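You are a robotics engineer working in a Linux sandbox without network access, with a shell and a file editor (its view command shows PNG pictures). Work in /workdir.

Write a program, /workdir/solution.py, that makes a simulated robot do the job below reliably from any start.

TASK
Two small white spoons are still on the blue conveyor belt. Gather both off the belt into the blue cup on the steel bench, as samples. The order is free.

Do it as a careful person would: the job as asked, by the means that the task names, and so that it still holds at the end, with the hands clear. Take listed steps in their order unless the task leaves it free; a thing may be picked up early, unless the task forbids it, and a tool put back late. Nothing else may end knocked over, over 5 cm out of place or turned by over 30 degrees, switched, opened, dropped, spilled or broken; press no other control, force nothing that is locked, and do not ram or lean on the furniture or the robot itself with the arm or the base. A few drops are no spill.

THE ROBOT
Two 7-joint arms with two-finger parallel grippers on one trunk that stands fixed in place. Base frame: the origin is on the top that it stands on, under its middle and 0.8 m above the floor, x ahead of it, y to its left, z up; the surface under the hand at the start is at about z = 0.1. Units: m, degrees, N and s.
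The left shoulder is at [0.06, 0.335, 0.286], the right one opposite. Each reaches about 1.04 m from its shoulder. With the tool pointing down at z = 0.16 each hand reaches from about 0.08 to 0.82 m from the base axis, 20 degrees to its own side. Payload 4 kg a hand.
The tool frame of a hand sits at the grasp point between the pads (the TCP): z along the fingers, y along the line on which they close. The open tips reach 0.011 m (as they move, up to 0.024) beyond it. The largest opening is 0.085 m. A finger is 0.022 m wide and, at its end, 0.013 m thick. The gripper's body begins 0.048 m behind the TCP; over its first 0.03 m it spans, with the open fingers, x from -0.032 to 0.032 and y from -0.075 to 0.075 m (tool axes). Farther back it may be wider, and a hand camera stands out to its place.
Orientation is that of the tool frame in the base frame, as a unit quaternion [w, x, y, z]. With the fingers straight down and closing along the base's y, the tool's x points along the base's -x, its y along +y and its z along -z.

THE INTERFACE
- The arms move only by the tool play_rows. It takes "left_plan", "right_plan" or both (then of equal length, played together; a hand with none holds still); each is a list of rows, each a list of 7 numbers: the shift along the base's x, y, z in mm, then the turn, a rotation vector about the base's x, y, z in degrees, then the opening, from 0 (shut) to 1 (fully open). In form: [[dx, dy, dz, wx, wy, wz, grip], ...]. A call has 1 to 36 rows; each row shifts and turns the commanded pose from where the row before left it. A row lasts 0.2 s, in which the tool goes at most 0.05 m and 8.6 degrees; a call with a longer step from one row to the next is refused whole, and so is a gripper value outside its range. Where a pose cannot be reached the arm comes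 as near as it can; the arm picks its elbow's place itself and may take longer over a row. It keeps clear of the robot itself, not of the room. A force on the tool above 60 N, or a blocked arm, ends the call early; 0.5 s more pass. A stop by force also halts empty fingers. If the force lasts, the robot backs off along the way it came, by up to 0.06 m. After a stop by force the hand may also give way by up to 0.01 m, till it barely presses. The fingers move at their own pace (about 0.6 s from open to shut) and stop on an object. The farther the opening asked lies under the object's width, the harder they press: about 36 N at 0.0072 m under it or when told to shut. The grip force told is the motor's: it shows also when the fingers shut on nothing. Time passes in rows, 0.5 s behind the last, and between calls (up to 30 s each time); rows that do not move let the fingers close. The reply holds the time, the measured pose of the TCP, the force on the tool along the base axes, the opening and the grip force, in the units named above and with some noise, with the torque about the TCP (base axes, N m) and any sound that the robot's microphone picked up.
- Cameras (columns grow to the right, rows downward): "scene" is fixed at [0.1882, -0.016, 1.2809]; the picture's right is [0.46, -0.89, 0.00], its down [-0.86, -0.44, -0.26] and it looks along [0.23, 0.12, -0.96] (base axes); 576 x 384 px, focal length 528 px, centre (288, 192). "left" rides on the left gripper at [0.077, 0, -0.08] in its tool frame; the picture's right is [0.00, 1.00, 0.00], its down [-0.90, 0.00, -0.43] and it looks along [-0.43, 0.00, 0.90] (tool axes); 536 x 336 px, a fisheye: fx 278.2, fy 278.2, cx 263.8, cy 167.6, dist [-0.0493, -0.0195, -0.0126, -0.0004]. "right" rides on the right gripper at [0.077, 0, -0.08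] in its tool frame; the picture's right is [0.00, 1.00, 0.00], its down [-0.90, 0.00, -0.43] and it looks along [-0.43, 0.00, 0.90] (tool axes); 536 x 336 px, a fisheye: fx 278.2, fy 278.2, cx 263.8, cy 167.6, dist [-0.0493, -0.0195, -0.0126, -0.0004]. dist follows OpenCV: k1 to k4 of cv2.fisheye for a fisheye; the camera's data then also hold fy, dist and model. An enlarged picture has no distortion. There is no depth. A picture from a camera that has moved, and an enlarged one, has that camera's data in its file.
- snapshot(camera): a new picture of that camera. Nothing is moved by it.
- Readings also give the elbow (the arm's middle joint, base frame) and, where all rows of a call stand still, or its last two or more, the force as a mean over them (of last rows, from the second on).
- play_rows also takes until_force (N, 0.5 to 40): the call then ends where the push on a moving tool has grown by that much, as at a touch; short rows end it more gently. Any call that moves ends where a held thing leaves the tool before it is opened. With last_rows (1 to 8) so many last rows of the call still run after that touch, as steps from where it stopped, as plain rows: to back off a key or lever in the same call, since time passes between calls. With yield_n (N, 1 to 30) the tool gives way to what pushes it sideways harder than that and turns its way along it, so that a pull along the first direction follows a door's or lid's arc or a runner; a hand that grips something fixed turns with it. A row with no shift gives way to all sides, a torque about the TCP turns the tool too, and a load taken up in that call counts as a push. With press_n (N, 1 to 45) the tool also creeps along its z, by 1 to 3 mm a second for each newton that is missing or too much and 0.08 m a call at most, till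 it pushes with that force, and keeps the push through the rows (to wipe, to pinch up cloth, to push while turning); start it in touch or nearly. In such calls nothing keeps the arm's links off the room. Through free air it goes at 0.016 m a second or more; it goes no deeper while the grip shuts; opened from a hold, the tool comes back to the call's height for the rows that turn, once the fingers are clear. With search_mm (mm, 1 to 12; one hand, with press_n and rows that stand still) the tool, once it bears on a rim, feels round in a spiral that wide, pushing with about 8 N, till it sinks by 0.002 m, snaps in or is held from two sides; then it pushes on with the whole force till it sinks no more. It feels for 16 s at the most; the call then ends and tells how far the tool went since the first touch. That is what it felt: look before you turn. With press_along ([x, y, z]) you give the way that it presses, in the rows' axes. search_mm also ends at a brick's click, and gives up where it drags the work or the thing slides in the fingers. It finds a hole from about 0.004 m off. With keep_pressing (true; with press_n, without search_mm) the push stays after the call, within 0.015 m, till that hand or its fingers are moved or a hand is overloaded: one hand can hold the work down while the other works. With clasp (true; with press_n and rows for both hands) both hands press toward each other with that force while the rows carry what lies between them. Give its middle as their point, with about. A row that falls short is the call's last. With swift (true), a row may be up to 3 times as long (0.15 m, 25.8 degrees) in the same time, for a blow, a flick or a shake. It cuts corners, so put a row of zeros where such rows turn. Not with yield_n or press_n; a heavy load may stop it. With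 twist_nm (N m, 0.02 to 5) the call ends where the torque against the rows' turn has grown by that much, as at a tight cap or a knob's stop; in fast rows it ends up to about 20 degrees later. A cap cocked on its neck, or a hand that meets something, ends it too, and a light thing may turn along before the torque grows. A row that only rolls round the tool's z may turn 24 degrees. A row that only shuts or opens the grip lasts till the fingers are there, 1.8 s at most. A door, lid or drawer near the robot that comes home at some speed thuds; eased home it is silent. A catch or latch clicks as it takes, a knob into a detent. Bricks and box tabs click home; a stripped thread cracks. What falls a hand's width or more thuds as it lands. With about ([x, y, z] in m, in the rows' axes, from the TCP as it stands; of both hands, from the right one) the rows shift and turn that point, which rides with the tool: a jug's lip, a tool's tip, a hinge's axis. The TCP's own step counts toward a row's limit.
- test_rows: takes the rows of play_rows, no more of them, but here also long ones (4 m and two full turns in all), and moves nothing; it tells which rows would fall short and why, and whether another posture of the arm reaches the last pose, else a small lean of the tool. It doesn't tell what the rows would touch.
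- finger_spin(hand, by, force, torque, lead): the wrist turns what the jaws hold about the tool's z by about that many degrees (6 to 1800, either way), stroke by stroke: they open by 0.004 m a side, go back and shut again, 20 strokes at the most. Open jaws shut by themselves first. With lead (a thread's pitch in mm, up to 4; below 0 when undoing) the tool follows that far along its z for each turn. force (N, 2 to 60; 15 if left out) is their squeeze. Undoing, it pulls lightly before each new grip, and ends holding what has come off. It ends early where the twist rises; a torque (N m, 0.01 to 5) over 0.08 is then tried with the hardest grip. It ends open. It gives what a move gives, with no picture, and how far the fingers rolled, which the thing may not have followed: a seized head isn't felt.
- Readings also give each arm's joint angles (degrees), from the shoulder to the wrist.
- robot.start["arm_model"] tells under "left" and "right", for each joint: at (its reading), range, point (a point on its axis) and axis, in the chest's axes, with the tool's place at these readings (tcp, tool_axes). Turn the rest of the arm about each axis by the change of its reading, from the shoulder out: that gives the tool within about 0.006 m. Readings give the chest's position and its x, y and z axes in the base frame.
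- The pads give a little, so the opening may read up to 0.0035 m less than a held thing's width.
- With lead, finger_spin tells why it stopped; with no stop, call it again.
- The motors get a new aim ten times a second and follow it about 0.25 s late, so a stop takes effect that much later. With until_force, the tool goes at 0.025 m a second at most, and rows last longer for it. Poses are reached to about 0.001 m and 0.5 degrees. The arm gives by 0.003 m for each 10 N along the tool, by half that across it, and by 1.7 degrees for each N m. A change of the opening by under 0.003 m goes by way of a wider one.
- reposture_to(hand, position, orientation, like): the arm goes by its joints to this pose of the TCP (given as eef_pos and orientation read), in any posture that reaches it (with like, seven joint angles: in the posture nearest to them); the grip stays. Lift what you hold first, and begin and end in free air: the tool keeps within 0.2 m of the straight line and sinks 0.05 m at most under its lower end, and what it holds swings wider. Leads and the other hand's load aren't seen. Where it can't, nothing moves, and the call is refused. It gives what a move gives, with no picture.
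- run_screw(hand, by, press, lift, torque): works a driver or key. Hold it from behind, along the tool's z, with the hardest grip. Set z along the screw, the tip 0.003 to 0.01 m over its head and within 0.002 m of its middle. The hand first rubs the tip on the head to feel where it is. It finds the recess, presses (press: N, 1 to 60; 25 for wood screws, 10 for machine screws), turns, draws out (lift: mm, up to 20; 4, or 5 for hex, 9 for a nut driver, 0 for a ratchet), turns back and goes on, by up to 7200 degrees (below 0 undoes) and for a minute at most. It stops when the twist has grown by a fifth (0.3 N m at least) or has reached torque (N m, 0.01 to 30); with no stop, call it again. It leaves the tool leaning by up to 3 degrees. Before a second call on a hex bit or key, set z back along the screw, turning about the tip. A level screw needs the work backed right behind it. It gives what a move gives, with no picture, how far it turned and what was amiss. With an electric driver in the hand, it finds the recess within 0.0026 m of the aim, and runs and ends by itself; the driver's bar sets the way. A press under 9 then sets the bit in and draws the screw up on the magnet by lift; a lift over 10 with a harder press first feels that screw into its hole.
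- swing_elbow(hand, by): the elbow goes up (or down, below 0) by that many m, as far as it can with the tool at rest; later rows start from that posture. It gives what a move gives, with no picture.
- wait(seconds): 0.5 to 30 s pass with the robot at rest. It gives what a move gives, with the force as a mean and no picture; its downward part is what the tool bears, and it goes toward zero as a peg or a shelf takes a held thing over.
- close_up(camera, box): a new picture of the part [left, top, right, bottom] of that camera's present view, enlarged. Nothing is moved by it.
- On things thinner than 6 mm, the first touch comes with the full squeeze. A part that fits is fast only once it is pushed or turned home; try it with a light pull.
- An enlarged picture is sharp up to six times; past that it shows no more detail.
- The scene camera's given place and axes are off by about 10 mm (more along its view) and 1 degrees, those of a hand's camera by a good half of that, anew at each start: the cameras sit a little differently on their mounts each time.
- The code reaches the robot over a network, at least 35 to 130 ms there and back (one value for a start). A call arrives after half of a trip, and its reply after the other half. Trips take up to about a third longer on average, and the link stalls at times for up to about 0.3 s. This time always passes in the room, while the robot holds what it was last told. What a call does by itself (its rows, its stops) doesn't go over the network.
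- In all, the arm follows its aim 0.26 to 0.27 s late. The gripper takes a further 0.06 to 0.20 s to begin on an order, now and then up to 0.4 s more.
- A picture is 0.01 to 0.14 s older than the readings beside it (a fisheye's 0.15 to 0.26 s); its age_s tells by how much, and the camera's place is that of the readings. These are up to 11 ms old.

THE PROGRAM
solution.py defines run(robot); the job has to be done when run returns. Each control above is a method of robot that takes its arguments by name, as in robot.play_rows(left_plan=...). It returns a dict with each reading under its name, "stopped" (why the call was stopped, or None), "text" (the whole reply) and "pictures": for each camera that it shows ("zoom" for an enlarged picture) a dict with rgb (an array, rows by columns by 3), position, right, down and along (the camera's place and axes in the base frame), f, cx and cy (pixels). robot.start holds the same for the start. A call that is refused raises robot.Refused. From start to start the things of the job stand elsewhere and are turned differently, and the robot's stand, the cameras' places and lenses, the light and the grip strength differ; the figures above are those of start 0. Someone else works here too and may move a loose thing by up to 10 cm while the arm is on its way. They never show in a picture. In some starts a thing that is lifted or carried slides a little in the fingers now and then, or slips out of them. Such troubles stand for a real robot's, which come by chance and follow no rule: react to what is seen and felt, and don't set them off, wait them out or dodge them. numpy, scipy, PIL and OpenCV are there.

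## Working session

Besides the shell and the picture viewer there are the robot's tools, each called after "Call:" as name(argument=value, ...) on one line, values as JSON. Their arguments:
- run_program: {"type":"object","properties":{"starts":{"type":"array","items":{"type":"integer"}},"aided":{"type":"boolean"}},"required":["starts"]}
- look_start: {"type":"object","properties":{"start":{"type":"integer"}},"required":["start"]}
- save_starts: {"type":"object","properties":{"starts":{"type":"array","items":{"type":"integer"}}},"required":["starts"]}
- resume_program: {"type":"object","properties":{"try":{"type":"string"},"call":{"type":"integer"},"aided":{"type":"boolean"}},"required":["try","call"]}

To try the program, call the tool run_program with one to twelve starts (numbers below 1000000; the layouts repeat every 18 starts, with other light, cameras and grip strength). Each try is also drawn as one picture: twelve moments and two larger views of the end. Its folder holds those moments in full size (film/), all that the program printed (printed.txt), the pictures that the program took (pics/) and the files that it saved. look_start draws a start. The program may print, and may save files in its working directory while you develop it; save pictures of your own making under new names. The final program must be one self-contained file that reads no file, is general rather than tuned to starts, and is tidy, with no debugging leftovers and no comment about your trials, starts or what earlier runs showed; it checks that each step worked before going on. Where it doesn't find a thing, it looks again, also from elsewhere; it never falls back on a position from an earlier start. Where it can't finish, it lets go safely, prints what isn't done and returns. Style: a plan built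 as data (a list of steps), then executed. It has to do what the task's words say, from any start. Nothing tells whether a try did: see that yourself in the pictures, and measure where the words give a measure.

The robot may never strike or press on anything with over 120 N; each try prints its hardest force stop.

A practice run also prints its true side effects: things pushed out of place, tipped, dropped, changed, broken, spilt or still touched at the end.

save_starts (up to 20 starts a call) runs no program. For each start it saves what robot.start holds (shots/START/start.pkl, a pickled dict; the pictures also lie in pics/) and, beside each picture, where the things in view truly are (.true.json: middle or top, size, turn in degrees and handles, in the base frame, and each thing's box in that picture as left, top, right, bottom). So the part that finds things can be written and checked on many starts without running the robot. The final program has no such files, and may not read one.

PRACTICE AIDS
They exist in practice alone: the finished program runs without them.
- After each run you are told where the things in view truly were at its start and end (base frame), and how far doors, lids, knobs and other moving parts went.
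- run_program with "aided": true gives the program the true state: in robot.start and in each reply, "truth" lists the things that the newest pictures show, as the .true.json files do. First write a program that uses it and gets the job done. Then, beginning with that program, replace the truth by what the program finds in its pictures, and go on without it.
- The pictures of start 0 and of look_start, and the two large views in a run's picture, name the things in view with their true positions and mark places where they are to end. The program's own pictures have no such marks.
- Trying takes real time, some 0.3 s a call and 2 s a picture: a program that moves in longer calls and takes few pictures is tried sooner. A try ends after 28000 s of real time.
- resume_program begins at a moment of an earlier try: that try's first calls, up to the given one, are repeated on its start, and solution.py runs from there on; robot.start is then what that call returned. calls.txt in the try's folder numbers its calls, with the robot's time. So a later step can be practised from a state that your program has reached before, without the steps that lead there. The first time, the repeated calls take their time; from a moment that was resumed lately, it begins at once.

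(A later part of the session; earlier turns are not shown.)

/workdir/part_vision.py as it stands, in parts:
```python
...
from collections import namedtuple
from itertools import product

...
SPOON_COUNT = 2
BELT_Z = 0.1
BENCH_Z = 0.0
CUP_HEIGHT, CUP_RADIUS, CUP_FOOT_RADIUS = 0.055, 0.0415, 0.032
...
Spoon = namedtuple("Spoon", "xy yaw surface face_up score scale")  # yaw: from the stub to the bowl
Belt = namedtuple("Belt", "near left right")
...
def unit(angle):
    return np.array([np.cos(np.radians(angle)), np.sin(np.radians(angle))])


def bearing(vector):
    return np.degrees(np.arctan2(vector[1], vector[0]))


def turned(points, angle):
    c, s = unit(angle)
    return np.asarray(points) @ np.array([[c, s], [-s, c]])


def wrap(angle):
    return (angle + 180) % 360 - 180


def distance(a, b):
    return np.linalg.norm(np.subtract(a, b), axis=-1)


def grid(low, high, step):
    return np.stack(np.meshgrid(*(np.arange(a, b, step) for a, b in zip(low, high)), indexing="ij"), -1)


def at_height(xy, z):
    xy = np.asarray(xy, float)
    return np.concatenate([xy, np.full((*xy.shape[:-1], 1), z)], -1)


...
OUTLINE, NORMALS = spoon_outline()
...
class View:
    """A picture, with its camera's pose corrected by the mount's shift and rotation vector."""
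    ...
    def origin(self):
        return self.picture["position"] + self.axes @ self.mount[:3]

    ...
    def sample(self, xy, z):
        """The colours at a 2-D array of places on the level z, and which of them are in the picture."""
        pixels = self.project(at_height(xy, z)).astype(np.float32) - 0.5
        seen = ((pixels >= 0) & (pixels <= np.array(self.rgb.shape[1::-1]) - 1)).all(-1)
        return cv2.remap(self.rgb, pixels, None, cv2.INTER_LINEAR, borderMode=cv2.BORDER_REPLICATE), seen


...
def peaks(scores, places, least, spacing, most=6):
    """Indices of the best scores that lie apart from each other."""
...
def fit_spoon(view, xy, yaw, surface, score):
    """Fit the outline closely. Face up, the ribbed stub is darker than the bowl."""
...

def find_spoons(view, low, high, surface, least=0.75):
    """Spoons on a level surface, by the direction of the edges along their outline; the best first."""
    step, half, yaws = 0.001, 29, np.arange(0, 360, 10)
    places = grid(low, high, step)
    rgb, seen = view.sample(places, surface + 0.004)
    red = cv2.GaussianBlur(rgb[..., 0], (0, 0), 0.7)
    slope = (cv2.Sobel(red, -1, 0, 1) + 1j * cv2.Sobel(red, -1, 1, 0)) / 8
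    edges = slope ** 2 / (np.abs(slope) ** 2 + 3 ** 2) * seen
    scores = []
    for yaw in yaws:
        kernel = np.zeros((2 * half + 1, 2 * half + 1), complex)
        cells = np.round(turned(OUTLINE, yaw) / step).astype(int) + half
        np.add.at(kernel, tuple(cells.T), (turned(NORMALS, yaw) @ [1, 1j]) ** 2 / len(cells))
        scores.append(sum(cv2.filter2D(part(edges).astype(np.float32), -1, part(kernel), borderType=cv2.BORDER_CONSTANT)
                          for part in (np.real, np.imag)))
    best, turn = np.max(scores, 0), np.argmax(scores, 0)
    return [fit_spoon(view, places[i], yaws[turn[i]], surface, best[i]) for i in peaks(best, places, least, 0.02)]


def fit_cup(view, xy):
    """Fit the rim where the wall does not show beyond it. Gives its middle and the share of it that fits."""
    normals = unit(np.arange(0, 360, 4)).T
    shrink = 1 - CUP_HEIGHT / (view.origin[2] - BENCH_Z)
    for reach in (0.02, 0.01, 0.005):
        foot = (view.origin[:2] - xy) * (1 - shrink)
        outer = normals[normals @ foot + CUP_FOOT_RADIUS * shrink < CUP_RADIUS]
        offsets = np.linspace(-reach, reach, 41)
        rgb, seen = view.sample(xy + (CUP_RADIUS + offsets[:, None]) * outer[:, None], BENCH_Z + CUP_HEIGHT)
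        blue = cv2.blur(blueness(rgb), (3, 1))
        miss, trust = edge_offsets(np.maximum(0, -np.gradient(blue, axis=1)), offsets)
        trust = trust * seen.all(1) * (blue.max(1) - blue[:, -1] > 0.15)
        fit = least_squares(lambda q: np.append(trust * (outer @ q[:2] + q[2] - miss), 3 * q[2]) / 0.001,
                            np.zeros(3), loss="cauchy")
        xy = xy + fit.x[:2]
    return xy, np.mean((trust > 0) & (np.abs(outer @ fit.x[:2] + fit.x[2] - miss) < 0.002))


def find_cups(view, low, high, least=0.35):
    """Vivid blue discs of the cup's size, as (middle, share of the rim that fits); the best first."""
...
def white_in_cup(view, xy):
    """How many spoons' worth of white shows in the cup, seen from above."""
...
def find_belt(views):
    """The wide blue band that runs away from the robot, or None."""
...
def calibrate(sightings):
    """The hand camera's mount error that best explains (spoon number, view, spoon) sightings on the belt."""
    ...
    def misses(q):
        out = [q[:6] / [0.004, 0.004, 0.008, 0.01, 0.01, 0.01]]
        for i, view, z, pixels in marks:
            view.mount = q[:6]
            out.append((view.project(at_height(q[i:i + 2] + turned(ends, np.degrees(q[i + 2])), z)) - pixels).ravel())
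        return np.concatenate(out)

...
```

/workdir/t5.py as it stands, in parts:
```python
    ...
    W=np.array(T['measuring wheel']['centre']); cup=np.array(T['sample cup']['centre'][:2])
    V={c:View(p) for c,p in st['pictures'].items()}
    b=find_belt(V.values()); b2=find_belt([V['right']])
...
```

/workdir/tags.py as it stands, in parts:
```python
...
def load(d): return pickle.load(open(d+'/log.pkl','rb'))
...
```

```bash
cd /workdir; python - <<'EOF'
s=open('part_vision.py').read()
a=s.index('def find_spoons('); b=s.index('def fit_cup(')
s=s[:a]+'''def find_spoons(view, places, allowed, surface, least):
    """Spoons on a level surface, by how well the edges follow their outline; the best first.

    Edges count by their strength against those near by, as white on steel has little contrast.
    """
    step, half, yaws = distance(places[0, 0], places[0, 1]), 29, np.arange(0, 360, 10)
    rgb, seen = view.sample(places, surface + 0.004)
    grey = cv2.GaussianBlur(rgb[..., :2].mean(-1), (0, 0), 0.8)
    slope = (cv2.Sobel(grey, -1, 0, 1) + 1j * cv2.Sobel(grey, -1, 1, 0)) / 8
    usual = 0.3 + 0.5 * cv2.GaussianBlur(np.abs(slope), (0, 0), 6)
    edges = slope ** 2 / (np.abs(slope) ** 2 + usual ** 2) * seen
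    scores = []
    for yaw in yaws:
        wanted = (turned(NORMALS, yaw) @ [1, 1j]) ** 2
        wanted -= wanted.mean()
        kernel = np.zeros((2 * half + 1, 2 * half + 1), complex)
        cells = np.round(turned(OUTLINE, yaw) / step).astype(int) + half
        np.add.at(kernel, tuple(cells.T), wanted / np.sum(np.abs(wanted) ** 2))
        scores.append(sum(cv2.filter2D(part(edges).astype(np.float32), -1, part(kernel), borderType=cv2.BORDER_CONSTANT)
                          for part in (np.real, np.imag)))
    best, turn = np.max(scores, 0) * allowed, np.argmax(scores, 0)
    return [fit_spoon(view, places[i], yaws[turn[i]], surface, best[i]) for i in peaks(best, places, least, 0.022)]


'''+s[b:]
s=s.replace("most=6","most=4")
open('part_vision.py','w').write(s)
EOF
cat > part_arm.py <<'EOF'


# ---------------------------------------------------------------- moving

SHOULDER = {"left": np.array([0.06, 0.335]), "right": np.array([0.06, -0.335])}
FULL_OPENING = 0.085
CAMERA_OFFSET, CAMERA_HEIGHT = 0.077, 0.08
WRIST_LIMIT = 165
POINTING_DOWN = Rotation.from_euler("y", 180, degrees=True)


def pose(xy, z, yaw, lean=(0, 0)):
    """A tool pose. The camera is opposite the yaw; the fingers lean from plumb along the vector lean."""
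    return np.array([*xy, z, yaw, *lean], float)


def rotation(poses):
    yaw, lean = poses[..., 3:4], poses[..., 4:]
    return (Rotation.from_rotvec(at_height(turned(lean, -90), 0), degrees=True)
            * Rotation.from_rotvec(yaw * [0, 0, 1], degrees=True) * POINTING_DOWN)


def raised(p, height):
    return p + [0, 0, height, 0, 0, 0]


def at_least(p, z):
    return raised(p, max(0, z - p[2]))


def stretched(p):
    """The pose p, with the right hand leaning outward as far as it must to reach there."""
    out = p[:2] - SHOULDER["right"]
    need = (np.linalg.norm(out) - 0.72 + 0.82 * p[2] ** 2) / 0.0055
    way = unit(bearing(out))
    return pose(p[:2], p[2], p[3], p[4:] + way * max(0, need - p[4:] @ way) * (need > 0))


def subdivide(waypoints, step, turn):
    """Poses along the straight legs between waypoints, at most step and turn apart."""
    poses = [waypoints[0]]
    for goal in waypoints[1:]:
        change = goal - poses[-1]
        count = max(1, np.linalg.norm(change[:3]) / step, np.linalg.norm(change[3:]) / turn)
        poses += list(np.linspace(poses[-1], goal, int(np.ceil(count)) + 1)[1:])
    return np.array(poses)


def tip_reach(width):
    """How far the fingertips stand beyond the tool's grasp point at this opening."""
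    return np.interp(width, [0, 0.04, 0.061, 0.068, 0.085], [0.024, 0.0225, 0.0192, 0.017, 0.011])


def hand_points(width, loaded):
    """Points that fill the hand's bulk, in the tool frame."""
    tip = tip_reach(width)
    boxes = [(-0.011, 0.011, width / 2 + 0.013, tip, -0.017),  # fingers
             (-0.013, 0.013, width / 2 + 0.031, -0.017, -0.037),  # knuckles
             (-0.018, 0.018, 0.075, -0.037, -0.1),  # links
             (-0.053, 0.097, 0.018, -0.082, -0.125),  # camera and connector
             (-0.038, 0.038, 0.038, -0.1, -0.13),  # body
             (-0.038, 0.08, 0.05, -0.13, -0.18)]  # wrist
    if loaded:
        boxes.append((-0.028, 0.028, 0.028, tip + 0.01, tip))
    return np.array([point for x0, x1, y, z0, z1 in boxes for point in product(
        *(np.linspace(a, b, int(np.ceil(abs(b - a) / 0.028)) + 1) for a, b in ((x0, x1), (-y, y), (z0, z1))))])


class Arm:
    """One hand: its latest readings, and waypoints turned into rows."""

    def __init__(self, robot, side):
        self.robot, self.side, self.reply = robot, side, robot.start
        self.opening = FULL_OPENING
        self.pose = self.measured(0)

    def reading(self, name):
        return self.reply[f"{self.side}_{name}"]

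    @property
    def width(self):
        return self.reading("width")

    def measured(self, near_yaw):
        w, x, y, z = self.reading("orientation")
        actual = Rotation.from_quat([x, y, z, w])
        fingers = actual.apply([0, 0, 1])
        lean = unit(bearing(fingers)) * np.degrees(np.arccos(np.clip(-fingers[2], -1, 1)))
        roll = (rotation(pose((0, 0), 0, near_yaw, lean)).inv() * actual).as_rotvec(degrees=True)[2]
        return np.array([*self.reading("eef_pos"), near_yaw - roll, *lean])

    def azimuth(self, p):
        return bearing(p[:2] - SHOULDER[self.side])

    def wrist_angle(self, p):
        """About what the last joint would read at pose p."""
        return self.reading("joint angles")[6] + p[3] - self.pose[3] - self.azimuth(p) + self.azimuth(self.pose)

    def unwound(self, p):
        """The pose p with the whole turns of yaw that keep the wrist in its range."""
        wrist = self.wrist_angle(p)
        return p + [0, 0, 0, wrap(wrist) - wrist, 0, 0]

    def rows(self, waypoints, step, turn):
        poses = subdivide([self.pose, *waypoints], step, turn)
        turns = (rotation(poses[1:]) * rotation(poses[:-1]).inv()).as_rotvec(degrees=True)
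        grips = np.full(len(turns), self.opening / FULL_OPENING)
        return np.column_stack([1000 * np.diff(poses[:, :3], axis=0), turns, grips]).tolist()

    def can_reach(self, waypoints):
        if abs(self.wrist_angle(waypoints[-1])) > WRIST_LIMIT:
            return False
        reply = self.robot.test_rows(**{f"{self.side}_plan": self.rows(waypoints, 0.15, 40)[:36]})
        return "every row is in reach" in reply["text"]

    def move(self, waypoints, opening=None, step=0.049, **options):
        """Go through the waypoints and come to rest. Tells whether the hand got to the last one."""
        if opening is not None:
            self.opening = min(opening, FULL_OPENING)
        goal = waypoints[-1]
        rows = self.rows([*waypoints, goal, goal], step, 8.2)
        near_yaw = (self.pose[3] + goal[3]) / 2
        for first in range(0, len(rows), 36):
            self.reply = self.robot.play_rows(**{f"{self.side}_plan": rows[first:first + 36]}, **options)
            if self.reply["stopped"]:
                break
        self.pose = self.measured(near_yaw)
        return (not self.reply["stopped"] and distance(self.pose[:3], goal[:3]) < 0.01
                and distance(self.pose[3:], goal[3:]) < 6)
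EOF
cat > part_station.py <<'EOF'


# ---------------------------------------------------------------- the station

BEAM_Z = 0.03
# The conveyor and what stands round it, from the belt's near left corner: x from, to, y from, to, top.
FITTINGS = {
    "belt and frame": (-0.02, 1.2, -0.36, 0.012, BELT_Z),
    "wheel and encoder": (-0.005, 0.062, -0.02, 0.05, 0.165),
    "encoder arm": (0.06, 0.205, -0.003, 0.05, 0.14),
    "left bracket": (0.1, 0.153, -0.03, 0.01, 0.127),
    "right bracket": (0.1, 0.153, -0.36, -0.317, 0.127),
    "end guard": (-0.088, -0.02, -0.38, 0.024, 0.125),
    "catch tray": (-0.135, 0, -0.365, 0.01, 0.05),
    "valve block": (0.075, 0.17, 0.155, 0.25, 0.062),
    "valve fitting": (0.1, 0.126, 0.135, 0.16, 0.04),
    "hoses and valve post": (0.07, 0.35, 0.25, 0.75, 0.27),
    "tub and scale": (-0.04, 0.07, 0.245, 0.52, 0.062),
    "cross beam": (0.25, 0.315, 0, 0.25, BEAM_Z),
    "pushers": (0.35, 1.2, 0.02, 0.14, 0.12),
    "gusset and cables": (0.3, 1.2, 0.14, 0.75, 0.19),
    "dish, switch box and cables": (-0.16, 1.2, -0.8, -0.4, 0.19),
}
# The way off the belt that has open surface under it all along, and the yaw at which the hand is slim in it.
LANE = [(0.255, -0.04), (0.255, 0.085), (0.235, 0.105), (0.06, 0.1), (-0.02, 0.125), (-0.16, 0.115), (-0.2, 0.05),
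        (-0.2, -0.3)]
LANE_YAW = -90


class Station:
    """What the hand has to keep clear of, as rows of x from, to, y from, to, top and corner radius."""

    def __init__(self, belt):
        self.belt, self.corner = belt, np.array([belt.near, belt.left])
        self.blocks = np.array([(*block, 0) for block in FITTINGS.values()])
        self.blocks[:, :4] += np.repeat(self.corner, 2)
        self.lane = self.corner + LANE

    @staticmethod
    def gaps(xy, blocks):
        x, y = xy[..., :1], xy[..., 1:2]
        return np.hypot(x - np.clip(x, blocks[:, 0], blocks[:, 1]),
                        y - np.clip(y, blocks[:, 2], blocks[:, 3])) - blocks[:, 5]

    def height(self, xy, margin=0.0, loose=()):
        """The top of the highest thing within the margin of each place."""
        blocks = np.array([*self.blocks, *loose])
        return np.where(self.gaps(np.asarray(xy), blocks) <= margin, blocks[:, 4], BENCH_Z).max(-1)

    def floor(self, poses, hand, margin, loose=(), surface=-1.0):
        """The lowest z of each pose at which the hand stays a margin off all that rises over the surface."""
        poses = np.atleast_2d(poses)
        offsets = np.einsum("nij,mj->nmi", rotation(poses).as_matrix(), hand)
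        tops = self.height(poses[:, None, :2] + offsets[..., :2], margin, loose)
        return np.where(tops > surface + 0.002, tops + margin - offsets[..., 2], -1).max(1)

    def route(self, start, goal):
        """The corners of the way from start to goal along the lane."""
        lengths = np.concatenate([[0], np.cumsum(distance(self.lane[1:], self.lane[:-1]))])
        marks = np.arange(0, lengths[-1], 0.005)
        points = np.column_stack([np.interp(marks, lengths, values) for values in self.lane.T])
        enter, leave = distance(points, start).argmin(), distance(points, goal).argmin()
        if start[0] > self.belt.near and start[1] < self.belt.left:
            return [*self.lane[lengths < marks[leave] - 0.03], goal]
        if enter > leave:
            return [*self.lane[(lengths < marks[enter] - 0.03) & (lengths > marks[leave] + 0.03)][::-1], goal]
        return [*self.lane[(lengths > marks[enter] + 0.01) & (lengths < marks[leave] - 0.03)], goal]


def disc(xy, radius, top):
    return (xy[0], xy[0], xy[1], xy[1], top, radius)
EOF
cat > part_job.py <<'EOF'


# ---------------------------------------------------------------- the job

# turn: of the tool from the spoon's axis; shift: toward the bowl; rise: after touching down; lean: toward the bowl.
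Grip = namedtuple("Grip", "face_up turn shift opening rise lean most_lean")
GRIPS = [Grip(True, 0, 0.005, 0.043, 0.0015, 0, 5),  # across the bowl
         Grip(True, 90, 0, 0.066, 0.005, 0, 2),  # end to end
         Grip(False, 90, -0.007, 0.061, 0.007, 2.5, 2)]  # end to end: face down, the sides give no hold
SURVEY = [((0.1, -0.17), -35), ((0.25, 0.02), -90), ((0.32, -0.17), -180)]  # camera from the belt's corner, yaw
BENCH_PLACES = [(-0.15, 0.1), (0.1, 0.12), (-0.2, 0.3), (-0.2, -0.1), (-0.2, -0.3)]  # from the belt's corner
CARRY_Z = BENCH_Z + 0.095  # low, so that a spoon that slips does not bounce far, yet over the cup's rim
LEAD_SCORE = {BELT_Z: 0.62, BEAM_Z: 0.55, BENCH_Z: 0.5}
SURE_SCORE = {BELT_Z: 0.62, BEAM_Z: 0.6, BENCH_Z: 0.54}


class Hitch(Exception):
    """A step did not work out."""


class Job:
    def __init__(self, robot):
        self.robot, self.arm, self.spare = robot, Arm(robot, "right"), Arm(robot, "left")
        self.mount, self.sightings, self.untouched = np.zeros(6), [], {}
        self.station = self.cup = self.white = self.spoon = self.drop = None
        self.leads = []  # spoons seen outside the cup
        self.trail = []  # places near which a spoon went missing
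        self.misses = []  # places where a spoon could not be confirmed or gripped
        self.searches = self.in_cup = 0
        self.parked = self.surveyed = self.belt_clear = self.released = self.cup_in_doubt = False

    @property
    def holding(self):
        return self.arm.opening == 0 and self.arm.width > 0.003

    # ---- moving with care

    def loose(self, but=None):
        """The cup and the other spoon, as things to keep clear of."""
        discs = [] if self.cup is None else [disc(self.cup, CUP_RADIUS, BENCH_Z + CUP_HEIGHT)]
        for other in self.leads:
            if other.score > 0.6 and (but is None or distance(other.xy, but.xy) > 0.015):
                discs += [disc(other.xy + along * unit(other.yaw), radius, other.surface + 0.007)
                          for along, radius in ((0.014, 0.011), (0, 0.012), (-0.018, 0.007))]
        return discs

    def move(self, waypoints, may_stop=False, **options):
        """Move the working hand and notice a slip. Tells whether it got there, if it may stop on the way."""
        start, held = self.arm.pose, self.holding
        arrived = self.arm.move(waypoints, **options)
        if held and self.arm.opening == 0 and not self.holding:
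            way = subdivide([start, *waypoints], 0.01, 999)[:, :2]
            behind = way[:distance(way, self.arm.pose[:2]).argmin() + 1][::-1]
            self.note_missing(behind)
            self.cup_in_doubt = distance(behind[0], self.cup) < 0.15
            raise Hitch("the spoon slipped out of the fingers")
        if not (arrived or may_stop):
            raise Hitch(f"the hand did not get there ({self.arm.reply['stopped'] or 'out of reach'})")
        return arrived

    def feel(self, goal):
        """Go slowly toward the goal and stop at a light touch. Gives how far short of it the hand is."""
        self.move([goal], may_stop=True, step=0.003, until_force=3)
        return self.arm.pose[2] - goal[2]

    def way_to(self, goal):
        """Waypoints up, across and down to the goal, or None if the arm cannot go that way."""
        goal, start = self.arm.unwound(goal), self.arm.pose
        hand = hand_points(FULL_OPENING, self.holding)
        cruise = self.station.floor(subdivide([start, goal], 0.02, 10), hand, 0.035, self.loose()).max()
        way = [stretched(p) for p in (at_least(start, cruise), at_least(goal, cruise), goal)]
        return way if self.arm.can_reach(way) else None

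    def travel(self, way, opening=None):
        """The fingers change their opening only once the hand is up in the clear."""
        if opening is not None and opening > self.arm.opening and way[0][2] > self.arm.pose[2] + 0.005:
            self.move(way[:1])
            way = way[1:]
        self.move(way, opening=opening)

    # ---- looking

    def snapshot(self, camera="right"):
        picture = self.robot.snapshot(camera=camera)["pictures"][camera]
        return View(picture, self.mount) if camera == "right" else View(picture)

    def look(self, xy, camera_z, yaw, ahead=0.015):
        """A picture from above a place, which lies that far ahead of the camera; at the nearest yaw that works."""
        options = []
        for turn in range(-150, 181, 30):
            p = pose(xy + (CAMERA_OFFSET - ahead) * unit(yaw + turn), camera_z - CAMERA_HEIGHT, yaw + turn)
            p = at_least(p, self.station.floor(p, hand_points(FULL_OPENING, self.holding), 0.035, self.loose())[0])
            options.append((abs(turn) + 8 * distance(stretched(p)[4:], 0), p))
        for _, p in sorted(options, key=lambda option: option[0]):
            if way := self.way_to(p):
                self.travel(way, None if self.holding else FULL_OPENING)
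                return self.snapshot()
        return None

    def scan(self, view, centre, surfaces, radius=0.14):
        """Note the spoons that a view shows round a place, on open parts of these surfaces."""
        places = grid(centre - radius, centre + radius, 0.001)
        height = self.station.height(places)
        found = []
        for surface in surfaces:
            allowed = cv2.dilate((height == surface).astype(np.uint8), np.ones((17, 17))) > 0
            if self.cup is not None and surface < BELT_Z:
                self.follow_cup(view, 0.85, 0.01)
                allowed &= distance(places, self.cup) > CUP_RADIUS
            if allowed.any():
                found += find_spoons(view, places, allowed, surface, LEAD_SCORE[surface])
        for spoon in found:
            if all(distance(spoon.xy, lead.xy) > 0.022 or spoon.score > lead.score for lead in self.leads):
                self.leads = [spoon, *(lead for lead in self.leads if distance(spoon.xy, lead.xy) > 0.022)]
        return found

    def learn_mount(self, view, spoons):
        """Spoons that have lain still between pictures tell how the camera sits on the hand."""
        for spoon in spoons:
            if spoon.surface == BELT_Z and spoon.score > 0.78 and distance(spoon.xy, view.origin[:2]) < 0.22:
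                number = next((n for n, old in self.untouched.items() if distance(old.xy, spoon.xy) < 0.025
                               and abs(wrap(old.yaw - spoon.yaw)) < 8), len(self.sightings))
                self.untouched[number] = spoon
                self.sightings.append((number, view, spoon))
        if self.sightings:
            self.mount = calibrate(self.sightings)

    def follow_cup(self, view, least_share, least_move=0.0):
        """Update the cup's place from a view. Tells whether the view shows it."""
        for xy, share in find_cups(view, self.cup - 0.2, self.cup + 0.2, 0.3):
            if share >= least_share:
                if distance(xy, self.cup) > least_move:
                    self.cup = xy
                return True
        return False

    def cup_places(self):
        if self.cup is not None:
            yield self.cup
        yield from (xy for xy, share in find_cups(self.snapshot("scene"), (-0.3, -0.9), (0.8, 0.9)) if share > 0.6)
        yield from self.station.corner + BENCH_PLACES

    def look_into_cup(self):
        """A view from straight above the cup, searched for if need be."""
        for place in self.cup_places():
            for _ in range(3):
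                view = self.look(place, BENCH_Z + 0.29, LANE_YAW)
                cups = [xy for xy, share in find_cups(view, place - 0.25, place + 0.25) if share > 0.6] if view else []
                if not cups:
                    break
                self.cup = cups[0]
                if distance(self.cup, place) < 0.025:
                    return view
                place = self.cup
        raise Hitch("the blue cup was not found")

    def look_over_belt(self, turn=0):
        views = []
        for place, yaw in SURVEY:
            if view := self.look(self.station.corner + place, BELT_Z + 0.28, yaw + turn, ahead=0):
                self.learn_mount(view, self.scan(view, self.station.corner + (0.27, -0.17), [BELT_Z], 0.3))
                views.append(view)
        return views

    def note_missing(self, places):
        fresh = []
        for place in places:
            if all(distance(place, other) > 0.09 for other in fresh):
                fresh.append(place)
        self.trail = fresh + [place for place in self.trail if distance(fresh, place).min() > 0.06]

    def misses_at(self, spoon):
        return sum(distance(spoon.xy, place) < 0.02 for place in self.misses)

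    def confirm(self, lead):
        """Look at a spoon from close above, and make it the one to work on if it is there."""
        options = self.grip_options(lead)
        yaw = (options[0][1][3] if options else LANE_YAW) + 60 * self.misses_at(lead)
        self.leads = [other for other in self.leads if other is not lead]
        view = self.look(lead.xy, lead.surface + 0.18, yaw)
        found = self.scan(view, lead.xy, [lead.surface]) if view else []
        self.learn_mount(view, found)
        for spoon in found:
            if distance(spoon.xy, lead.xy) < 0.03 and spoon.score > SURE_SCORE[spoon.surface]:
                self.spoon = fit_spoon(View(view.picture, self.mount), spoon.xy, spoon.yaw, spoon.surface, spoon.score)
                self.leads = [self.spoon, *(other for other in self.leads if distance(other.xy, spoon.xy) > 0.022)]
                return True
        self.misses += [lead.xy] * 3
        self.note_missing([lead.xy])
        return False

    # ---- choosing how to take a spoon

    def grip_options(self, spoon, margin=0.006, face_up=None):
        """(grip, pose at touchdown) for the grips that there is room for, the best first."""
        options = []
        for rank, grip in enumerate(GRIPS):
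            if grip.face_up != (spoon.face_up if face_up is None else face_up):
                continue
            xy, z = spoon.xy + grip.shift * unit(spoon.yaw), spoon.surface + tip_reach(grip.opening)
            for flip in (0, 180):
                poses = np.array([stretched(pose(xy, z, spoon.yaw + grip.turn + flip + skew)) for skew in (0, -10, 10)])
                floors = self.station.floor(poses, hand_points(grip.opening, False), margin, self.loose(spoon),
                                            spoon.surface)
                fitting = poses[(floors <= z) & (distance(poses[:, 4:], 0) <= grip.most_lean)]
                options += [(200 * rank + abs(wrap(p[3] - LANE_YAW)), grip, p) for p in fitting[:1]]
        return [option[1:] for option in sorted(options, key=lambda option: option[0])]

    def drag_options(self, spoon):
        """(start, end) poses of the shut fingers that slide a spoon to where it can be gripped, the shortest first."""
        hand, loose = hand_points(0, False), self.loose(spoon)
        leans = [(0, 0), *(size * unit(way) for size in (15, 30) for way in range(0, 360, 45))]
        yaws = LANE_YAW + np.array(sorted(range(-150, 181, 30), key=abs))
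        starts = np.array([stretched(pose(spoon.xy, spoon.surface + 0.03, yaw, lean)) for lean in leans for yaw in yaws])
        starts[:, :3] = at_height(spoon.xy, spoon.surface + 0.006) - rotation(starts).apply([0, 0, tip_reach(0)])
        starts = starts[self.station.floor(starts, hand, 0.004, loose, spoon.surface) <= starts[:, 2]]
        for length, heading in product((0.04, 0.07, 0.1, 0.15, 0.2, 0.26, 0.32), range(0, 360, 15)):
            shifts = np.linspace(0, length, int(length / 0.015) + 2)[1:, None] * unit(heading)
            if (self.station.height(spoon.xy + shifts, 0.008, loose) != spoon.surface).any():
                continue
            if (self.station.height(spoon.xy + shifts[-1] + 0.03 * unit(np.arange(0, 360, 90)).T) < spoon.surface).any():
                continue
            moved = [spoon._replace(xy=spoon.xy + shifts[-1] * share) for share in (0.8, 1)]
            if not all(self.grip_options(other, 0.015) for other in moved):
                continue
            for start in starts:
                way = start + np.pad(shifts, ((0, 0), (0, 4)))
                if self.station.floor(way, hand, 0.004, loose, spoon.surface).max() <= start[2]:
                    yield start, way[-1]

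    def carry_path(self, goal):
        """Waypoints along the lane, each as low as the things under the hand allow."""
        start = self.arm.pose
        corners = [pose(xy, start[2], goal[3]) for xy in self.station.route(start[:2], goal[:2])]
        poses = np.array([stretched(p) for p in subdivide([start, *corners], 0.04, 7.5)])
        hand, loose = hand_points(self.arm.width, True), self.loose()
        legs = [self.station.floor(np.linspace(a, b, 4), hand, 0.012, loose).max() for a, b in zip(poses, poses[1:])]
        floors = np.maximum(np.maximum([legs[0], *legs], [*legs, legs[-1]]), CARRY_Z)
        apart = np.abs(np.subtract.outer(np.arange(len(poses)), np.arange(len(poses))))
        poses[:, 2] = (floors - 0.027 * apart).max(1)
        poses = [stretched(p) for p in poses]
        return poses if poses[0][2] > start[2] + 0.01 else poses[1:]

    def drop_poses(self):
        """Poses with the fingertips at the cup's rim, the roomiest first. Wide-set fingers stay above the rim."""
        width = self.arm.width
        z = BENCH_Z + CUP_HEIGHT + tip_reach(width) + (0.003 if width > 0.045 else -0.006)
        poses = np.array([stretched(pose(self.cup, z, LANE_YAW + turn)) for turn in sorted(range(-180, 180, 15), key=abs)])
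        poses[:, 2] = np.maximum(z, self.station.floor(poses, hand_points(width + 0.007, False), 0.005, surface=BENCH_Z))
        return [self.arm.unwound(p) for p in sorted(poses, key=lambda p: round(p[2] / 0.015))]

    # ---- steps

    def park_spare_arm(self):
        start = self.spare.pose
        for radius, azimuth in ((0.38, 50), (0.45, 45), (0.45, 30)):
            yaw = start[3] + azimuth - self.spare.azimuth(start)
            way = [at_least(start, 0.42), pose(SHOULDER["left"] + radius * unit(azimuth), 0.42, yaw)]
            if self.spare.can_reach(way):
                self.parked = self.spare.move(way)
                return
        raise Hitch("no place to park was in reach")

    def locate_belt(self):
        views = [*map(View, self.robot.start["pictures"].values()), self.snapshot("scene")]
        for y in (-0.15, -0.45, 0.05):
            if find_belt(views):
                break
            self.move([at_least(self.arm.pose, 0.36), stretched(pose((0.4, y), 0.36, -20))])
            views.append(self.snapshot())
        if not (belt := find_belt(views)):
            raise Hitch("the blue belt was not found")
        self.station = Station(belt)

    def survey_belt(self):
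        views = self.look_over_belt()
        if not (belt := find_belt([View(view.picture, self.mount) for view in views])):
            raise Hitch("the hand camera did not show the belt")
        self.surveyed = distance(self.station.corner, (belt.near, belt.left)) < 0.08
        self.station = Station(belt)

    def find_cup(self):
        view = self.look_into_cup()
        self.white = white_in_cup(view, self.cup)

    def count_cup(self):
        """After a release, or a slip near the cup: see whether there is one more spoon in it."""
        if not self.cup_in_doubt:
            return
        view = self.look_into_cup()
        white = white_in_cup(view, self.cup)
        beside = [spoon for spoon in self.scan(view, self.cup, [BENCH_Z]) if spoon.score > 0.6]
        if white > self.white + 0.3 or (self.released and white > 0.5 and not beside):
            self.in_cup += 1
            self.trail = [place for place in self.trail if distance(place, self.cup) > 0.03]
        elif self.released:
            self.note_missing([self.cup])
        self.white, self.released, self.cup_in_doubt = white, False, False

    def confirm_a_lead(self):
        while leads := [lead for lead in self.leads if self.misses_at(lead) <= 2 + 2 * self.searches]:
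            if self.confirm(min(leads, key=lambda lead: (self.misses_at(lead), lead.score < 0.6,
                                                         not self.grip_options(lead, 0.015), -lead.score))):
                return True
        return False

    def find_spoon(self):
        """Go to a spoon already seen; else search where one went missing, then the whole belt."""
        if self.holding or self.confirm_a_lead():
            return
        turn = (0, 100, -100, 180)[self.searches % 4]
        for place in self.trail:
            if view := self.look(place, 0.31, LANE_YAW + turn, ahead=0.06):
                self.scan(view, place, [BELT_Z, BEAM_Z, BENCH_Z], 0.15)
            if self.confirm_a_lead():
                return
        self.look_over_belt(turn / 3)
        if not self.confirm_a_lead():
            self.searches += 1
            raise Hitch("no spoon was found outside the cup")

    def make_room(self):
        """Slide a spoon into the open with the fingertips if no grip fits where it lies."""
        spoon = self.spoon
        if self.holding or self.grip_options(spoon):
            return
        self.misses.append(spoon.xy)
        for start, end in islice(self.drag_options(spoon), 40):
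            if way := self.way_to(raised(start, 0.015)):
                break
        else:
            raise Hitch("the spoon lies where the fingers cannot get at it")
        self.move(way[:2], opening=0)
        self.move(way[2:])
        self.untouched = {}
        if not 0.008 < self.feel(raised(way[-1], -0.03)) < 0.025:
            raise Hitch("the fingertips did not land on the spoon")
        self.move([self.arm.pose + end - start], may_stop=True, step=0.01, press_n=5)
        moved = spoon._replace(xy=spoon.xy + (self.arm.pose - start)[:2])
        self.move([raised(self.arm.pose, 0.02)], step=0.01)
        self.leads = [moved if lead is spoon else lead for lead in self.leads]
        self.note_missing([moved.xy, spoon.xy])
        if not (self.confirm(moved) and self.grip_options(self.spoon)):
            raise Hitch("the spoon did not slide into the open")

    def lies_between_fingers(self, spoon):
        places = grid(spoon.xy - 0.04, spoon.xy + 0.04, 0.001)
        return bool(find_spoons(self.snapshot(), places, distance(places, spoon.xy) < 0.005, spoon.surface, 0.45))

    def grip_spoon(self):
        if self.holding:
            return
        spoon, failed = self.spoon, self.misses_at(self.spoon)
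        options = self.grip_options(spoon)
        if failed:
            options = [*options, *self.grip_options(spoon, face_up=not spoon.face_up)[:1]]
            options = [*options[failed // 2 % len(options):], *options]
        for grip, touchdown in options:
            if way := self.way_to(raised(touchdown, 0.015)):
                break
        else:
            self.misses.append(spoon.xy)
            raise Hitch("no grip on the spoon was in reach")
        self.move(way[:2], opening=grip.opening)
        self.move(way[2:])
        if not self.lies_between_fingers(spoon):
            if not self.confirm(spoon) or distance(self.spoon.xy, spoon.xy) > 0.004:
                raise Hitch("the spoon is no longer where it was")
            self.move(way[1:2], opening=grip.opening)
            self.move(way[2:])
        touchdown[3], self.untouched = way[-1][3], {}
        self.misses.append(spoon.xy)
        if not 0.003 < self.feel(raised(touchdown, -0.01)) < 0.0145:
            raise Hitch("the fingers did not land beside the spoon")
        self.move([pose(touchdown[:2], self.arm.pose[2] + grip.rise, touchdown[3],
                        touchdown[4:] + grip.lean * unit(spoon.yaw))])
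        self.move([self.arm.pose], opening=0)
        if not self.holding:
            raise Hitch("the fingers shut on nothing")
        self.move([stretched(raised(self.arm.pose, 0.02))], step=0.01)
        self.leads = [lead for lead in self.leads if distance(lead.xy, spoon.xy) > 0.015]

    def carry_spoon(self):
        """Bring the spoon over the cup, wherever the cup stands by then."""
        for _ in range(4):
            for self.drop in self.drop_poses():
                path = self.carry_path(self.drop)
                if self.arm.can_reach([*path[::2], path[-1], self.drop]):
                    break
            else:
                raise Hitch("the cup was not in reach")
            self.move(path)
            if not self.follow_cup(self.snapshot(), 0.5):
                self.look_into_cup()
            elif distance(self.cup, self.drop[:2]) < 0.008:
                return
        raise Hitch("the hand did not come over the cup")

    def release_spoon(self):
        above = self.arm.pose
        blocked = self.feel(pose(self.cup, self.drop[2], self.drop[3], self.drop[4:])) > 0.025
        if blocked or not self.follow_cup(self.snapshot(), 0.45) or distance(self.cup, self.arm.pose[:2]) > 0.012:
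            self.move([above])
            raise Hitch("the spoon was not over the cup's opening")
        self.released = self.cup_in_doubt = True
        self.move([self.arm.pose], opening=self.arm.width + 0.007)
        self.move([at_least(raised(self.arm.pose, 0.02), above[2])], step=0.02)

    def check_belt(self):
        self.leads, self.misses = [], []
        self.belt_clear = len(self.look_over_belt()) > 1 and not self.confirm_a_lead()

    def stand_down(self):
        """Lay a spoon that is still held on the open belt, and lift the hand clear."""
        if self.holding:
            place = pose(self.station.corner + (0.15, -0.17), BELT_Z + 0.04, LANE_YAW)
            self.move(self.way_to(place) or [self.arm.pose], may_stop=True)
            self.feel(raised(self.arm.pose, -0.2))
            self.move([self.arm.pose], may_stop=True, opening=self.arm.width + 0.01)
        self.move([stretched(at_least(self.arm.pose, 0.28))], may_stop=True)


# ---------------------------------------------------------------- the plan

Stage = namedtuple("Stage", "aim steps met tries")


def make_plan(job):
    gather = [job.count_cup, job.find_spoon, job.make_room, job.grip_spoon, job.carry_spoon, job.release_spoon,
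              job.count_cup]
    return [
        Stage("park the left arm", [job.park_spare_arm], lambda: job.parked, 3),
        Stage("find the belt", [job.locate_belt], lambda: job.station is not None, 2),
        Stage("survey the belt", [job.survey_belt], lambda: job.surveyed, 3),
        Stage("find the cup", [job.find_cup], lambda: job.white is not None, 3),
        *(Stage(f"put spoon {n} in the cup", gather, lambda n=n: job.in_cup >= n, 16)
          for n in range(1, SPOON_COUNT + 1)),
        Stage("see that no spoon is left on the belt", [job.check_belt, *gather], lambda: job.belt_clear, 4),
    ]


def execute(plan, hitches):
    """Work through the stages, starting a stage afresh after a hitch. Gives the aims that were not met."""
    for index, stage in enumerate(plan):
        for _ in range(stage.tries):
            try:
                for step in stage.steps:
                    if not stage.met():
                        step()
            except hitches as hitch:
                print(f"{stage.aim}: {hitch}")
        if not stage.met():
            return [left.aim for left in plan[index:]]
    return []


def run(robot):
    job, hitches = Job(robot), (Hitch, robot.Refused)
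    undone = execute(make_plan(job), hitches)
    try:
        job.stand_down()
    except hitches as hitch:
        undone.append(f"lift the hand clear ({hitch})")
    print("Not done: " + "; ".join(undone) if undone else "Both spoons are in the cup and the belt is clear.")
EOF
sed -i 's/^from itertools import product/from itertools import islice, product/' part_vision.py
cat > harness.py <<'EOF'


# ================= development harness (not part of the final program)
import pickle, time, traceback
_run = run
class _Spy:
    def __init__(s, robot): s.r = robot; s.start = robot.start; s.Refused = robot.Refused; s.log = [("start", robot.start, None)]; s.last = robot.start; s.f = open("trace.txt", "w"); s.tag = ""
    def say(s, *a): print(*a, file=s.f, flush=True)
    def test_rows(s, **k):
        r = s.r.test_rows(**k)
        if "every row" not in r["text"]: s.say("   test:", r["text"][:200].replace("\n", " "))
        return r
    def play_rows(s, **k):
        k = MEDDLE(s, k)
        r = s.last = s.r.play_rows(**k); h = "right" if "right_plan" in k else "left"
        s.say(f"   {r['time_s']} {h[0]} n{len(k[h+'_plan'])}", r[h+"_eef_pos"], "w", r[h+"_width"], "j7", r[h+"_joint angles"][6], "F", r[h+"_force"], {a: b for a, b in k.items() if "plan" not in a} or "", (r["stopped"] or "")[:70], *[l for l in r["text"].split("\n") if l.startswith("heard")])
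        return r
    def snapshot(s, **k):
        r = s.r.snapshot(**k); s.log.append((s.tag, r, s.last)); s.say("   snap", len(s.log) - 1, k["camera"], [(t["centre"], t["yaw"], t["tilt"]) for t in r.get("truth", []) if t["name"] in ("plastic spoon", "sample cup")] or ""); return r
def MEDDLE(s, k): return k
def run(robot):
    np.set_printoptions(precision=4, suppress=True, linewidth=200)
    spy = _Spy(robot)
    def wrap_step(name):
        f = getattr(Job, name)
        def g(job, *a):
            spy.tag = name; spy.say(name, *a); t = time.process_time(); spy.job = job
            try: return f(job, *a)
            except Hitch as e: spy.say("  HITCH", e); raise
            finally: spy.say("  end", name, f"cpu {time.process_time()-t:.1f}", "leads", [(np.round(l.xy, 4).tolist(), round(l.yaw), l.surface, l.face_up, round(float(l.score), 2)) for l in job.leads], "cup", job.cup, "white", job.white and round(job.white, 2), "in", job.in_cup, *((job.station.belt, job.mount) if name in ("survey_belt", "confirm") else ()))
        setattr(Job, name, g)
    for n in "park_spare_arm locate_belt survey_belt find_cup count_cup find_spoon confirm make_room grip_spoon carry_spoon release_spoon check_belt stand_down".split(): wrap_step(n)
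    try: _run(spy)
    except Exception: spy.say(traceback.format_exc()); raise
    finally: pickle.dump(spy.log, open("log.pkl", "wb"))
EOF
cat > build.sh <<'EOF'
cat part_vision.py part_arm.py part_station.py part_job.py > clean.py
cat clean.py "$@" > solution.py
python -m py_compile solution.py
EOF
sh build.sh harness.py; wc clean.py
cat > t12.py <<'EOF'
from clean import *; import pickle,time
np.set_printoptions(precision=3,suppress=True,linewidth=200)
class R: start=pickle.load(open('shots/0/start.pkl','rb'))
j=Job(R); print(j.arm.pose, len(hand_points(0.04,True)))
j.station=Station(Belt(0.287,0.106,-0.241))
for cup in ((0.409,0.185),(0.1,0.2),(0.09,0.05)):
  j.cup=np.array(cup); j.arm.reply=dict(R.start,right_width=0.0375); j.arm.pose=pose((0.53,0.01),0.146,-68)
  t=time.time(); d=j.drop_poses()[0]; p=np.array(j.carry_path(d)); p[:,:2]-=j.station.corner; print(d,time.time()-t); print(p[:,:3].T); print(p[:,3:].T.round())
for xy,z in (((0.09,-0.02),0.1),((0.08,-0.06),0.1),((0.15,0.1),0),((0.23,0.08),0),((0.28,0.08),0.03),((-0.05,0.04),0),((0.5,-0.06),0.1),((0.03,0.08),0)):
  for yaw in (0,45,90):
    s=Spoon(j.station.corner+xy,yaw,z,False,0.9,1); t=time.time(); g=j.grip_options(s)
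    d=None if g else next(j.drag_options(s),None)
    print(xy,yaw,len(g),d and (d[0][3:],(d[1]-d[0])[:2]),round(time.time()-t,2))
EOF
python t12.py
```

```text
  914  5105 44202 clean.py
[ 0.438 -0.139  0.333  0.     0.     0.   ] 347
[  0.409   0.185   0.072 -90.      0.      0.   ] 0.027077436447143555
[[ 0.247  0.251  0.255  0.255  0.255  0.255  0.255  0.235  0.197  0.16   0.122]
 [-0.077 -0.059 -0.04  -0.009  0.023  0.054  0.085  0.105  0.096  0.088  0.079]
 [ 0.145  0.145  0.145  0.145  0.145  0.145  0.136  0.158  0.185  0.185  0.185]]
[[-75. -83. -90. -90. -90. -90. -90. -90. -90. -90. -90.]
 [  0.   0.   0.   0.   0.   0.   1.   2.   0.   0.   0.]
 [  0.   0.   0.   0.   0.   0.   1.   2.   0.   0.   0.]]
[  0.1     0.2     0.072 -90.      0.      0.   ] 0.037165164947509766
[[ 0.247  0.251  0.255  0.255  0.255  0.255  0.255  0.235  0.2    0.165  0.13   0.095  0.06   0.033  0.007 -0.02  -0.055 -0.09  -0.125 -0.16  -0.187]
 [-0.077 -0.059 -0.04  -0.009  0.023  0.054  0.085  0.105  0.104  0.103  0.102  0.101  0.1    0.108  0.117  0.125  0.122  0.12   0.118  0.115  0.094]
 [ 0.145  0.145  0.145  0.145  0.145  0.145  0.136  0.109  0.095  0.095  0.095  0.095  0.095  0.095  0.095  0.095  0.095  0.1    0.1    0.1    0.1  ]]
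[[-75. -83. -90. -90. -90. -90. -90. -90. -90. -90. -90. -90. -90. -90. -90. -90. -90. -90. -90. -90. -90.]
 [  0.   0.   0.   0.   0.   0.   1.   1.   0.   0.   0.   0.   0.   0.   0.   0.   0.   0.   0.   0.   0.]
 [  0.   0.   0.   0.   0.   0.   1.   2.   0.   0.   0.   0.   0.   0.   0.   0.   0.   0.   0.   0.   0.]]
[  0.09    0.05    0.072 -90.      0.      0.   ] 0.05044293403625488
[[ 0.247  0.251  0.255  0.255  0.255  0.255  0.255  0.235  0.2    0.165  0.13   0.095  0.06   0.033  0.007 -0.02  -0.055 -0.09  -0.125 -0.16  -0.18  -0.2   -0.199 -0.198 -0.197]
 [-0.077 -0.059 -0.04  -0.009  0.023  0.054  0.085  0.105  0.104  0.103  0.102  0.101  0.1    0.108  0.117  0.125  0.122  0.12   0.118  0.115  0.083  0.05   0.015 -0.021 -0.056]
 [ 0.145  0.145  0.145  0.145  0.145  0.145  0.136  0.109  0.095  0.095  0.095  0.095  0.095  0.095  0.095  0.095  0.095  0.095  0.095  0.095  0.095  0.1    0.1    0.1    0.1  ]]
[[-75. -83. -90. -90. -90. -90. -90. -90. -90. -90. -90. -90. -90. -90. -90. -90. -90. -90. -90. -90. -90. -90. -90. -90. -90.]
 [  0.   0.   0.   0.   0.   0.   1.   1.   0.   0.   0.   0.   0.   0.   0.   0.   0.   0.   0.   0.   0.   0.   0.   0.   0.]
 [  0.   0.   0.   0.   0.   0.   1.   2.   0.   0.   0.   0.   0.   0.   0.   0.   0.   0.   0.   0.   0.   0.   0.   0.   0.]]
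(0.09, -0.02) 0 0 None 0.29
(0.09, -0.02) 45 0 None 0.27
(0.09, -0.02) 90 0 None 0.32
(0.08, -0.06) 0 2 None 0.0
(0.08, -0.06) 45 0 (array([-90.,   0.,   0.]), array([-0.02 , -0.035])) 0.23
(0.08, -0.06) 90 0 (array([-90.,   0.,   0.]), array([-0.035, -0.061])) 0.28
(0.15, 0.1) 0 0 (array([-90.   ,  10.607, -10.607]), array([-0.251,  0.067])) 0.4
(0.15, 0.1) 45 0 (array([-90.   ,  10.607, -10.607]), array([-0.193,  0.052])) 0.38
(0.15, 0.1) 90 0 (array([-90.   ,  10.607, -10.607]), array([-0.251,  0.067])) 0.26
(0.23, 0.08) 0 0 None 0.21
(0.23, 0.08) 45 0 None 0.22
(0.23, 0.08) 90 0 None 0.21
(0.28, 0.08) 0 0 None 0.09
(0.28, 0.08) 45 0 None 0.1
(0.28, 0.08) 90 0 None 0.1
(-0.05, 0.04) 0 0 (array([ 90.,  -0., -30.]), array([0.  , 0.07])) 0.12
(-0.05, 0.04) 45 0 (array([ 90.,  -0., -30.]), array([0.026, 0.097])) 0.2
(-0.05, 0.04) 90 0 (array([-90.,  -0., -30.]), array([-0.039,  0.145])) 0.21
(0.5, -0.06) 0 0 (array([-90.   ,  18.463,   9.676]), array([-0.15,  0.  ])) 0.27
(0.5, -0.06) 45 0 (array([-90.   ,  18.463,   9.676]), array([-0.15,  0.  ])) 0.26
(0.5, -0.06) 90 0 (array([-90.   ,  18.463,   9.676]), array([-0.15,  0.  ])) 0.24
(0.03, 0.08) 0 0 (array([-90.,  -0., -15.]), array([-0.049,  0.049])) 0.13
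(0.03, 0.08) 45 0 (array([-120.   ,   21.213,  -21.213]), array([-0.05 ,  0.087])) 0.18
(0.03, 0.08) 90 0 (array([-90.,  -0., -15.]), array([-0.071,  0.071])) 0.18
```

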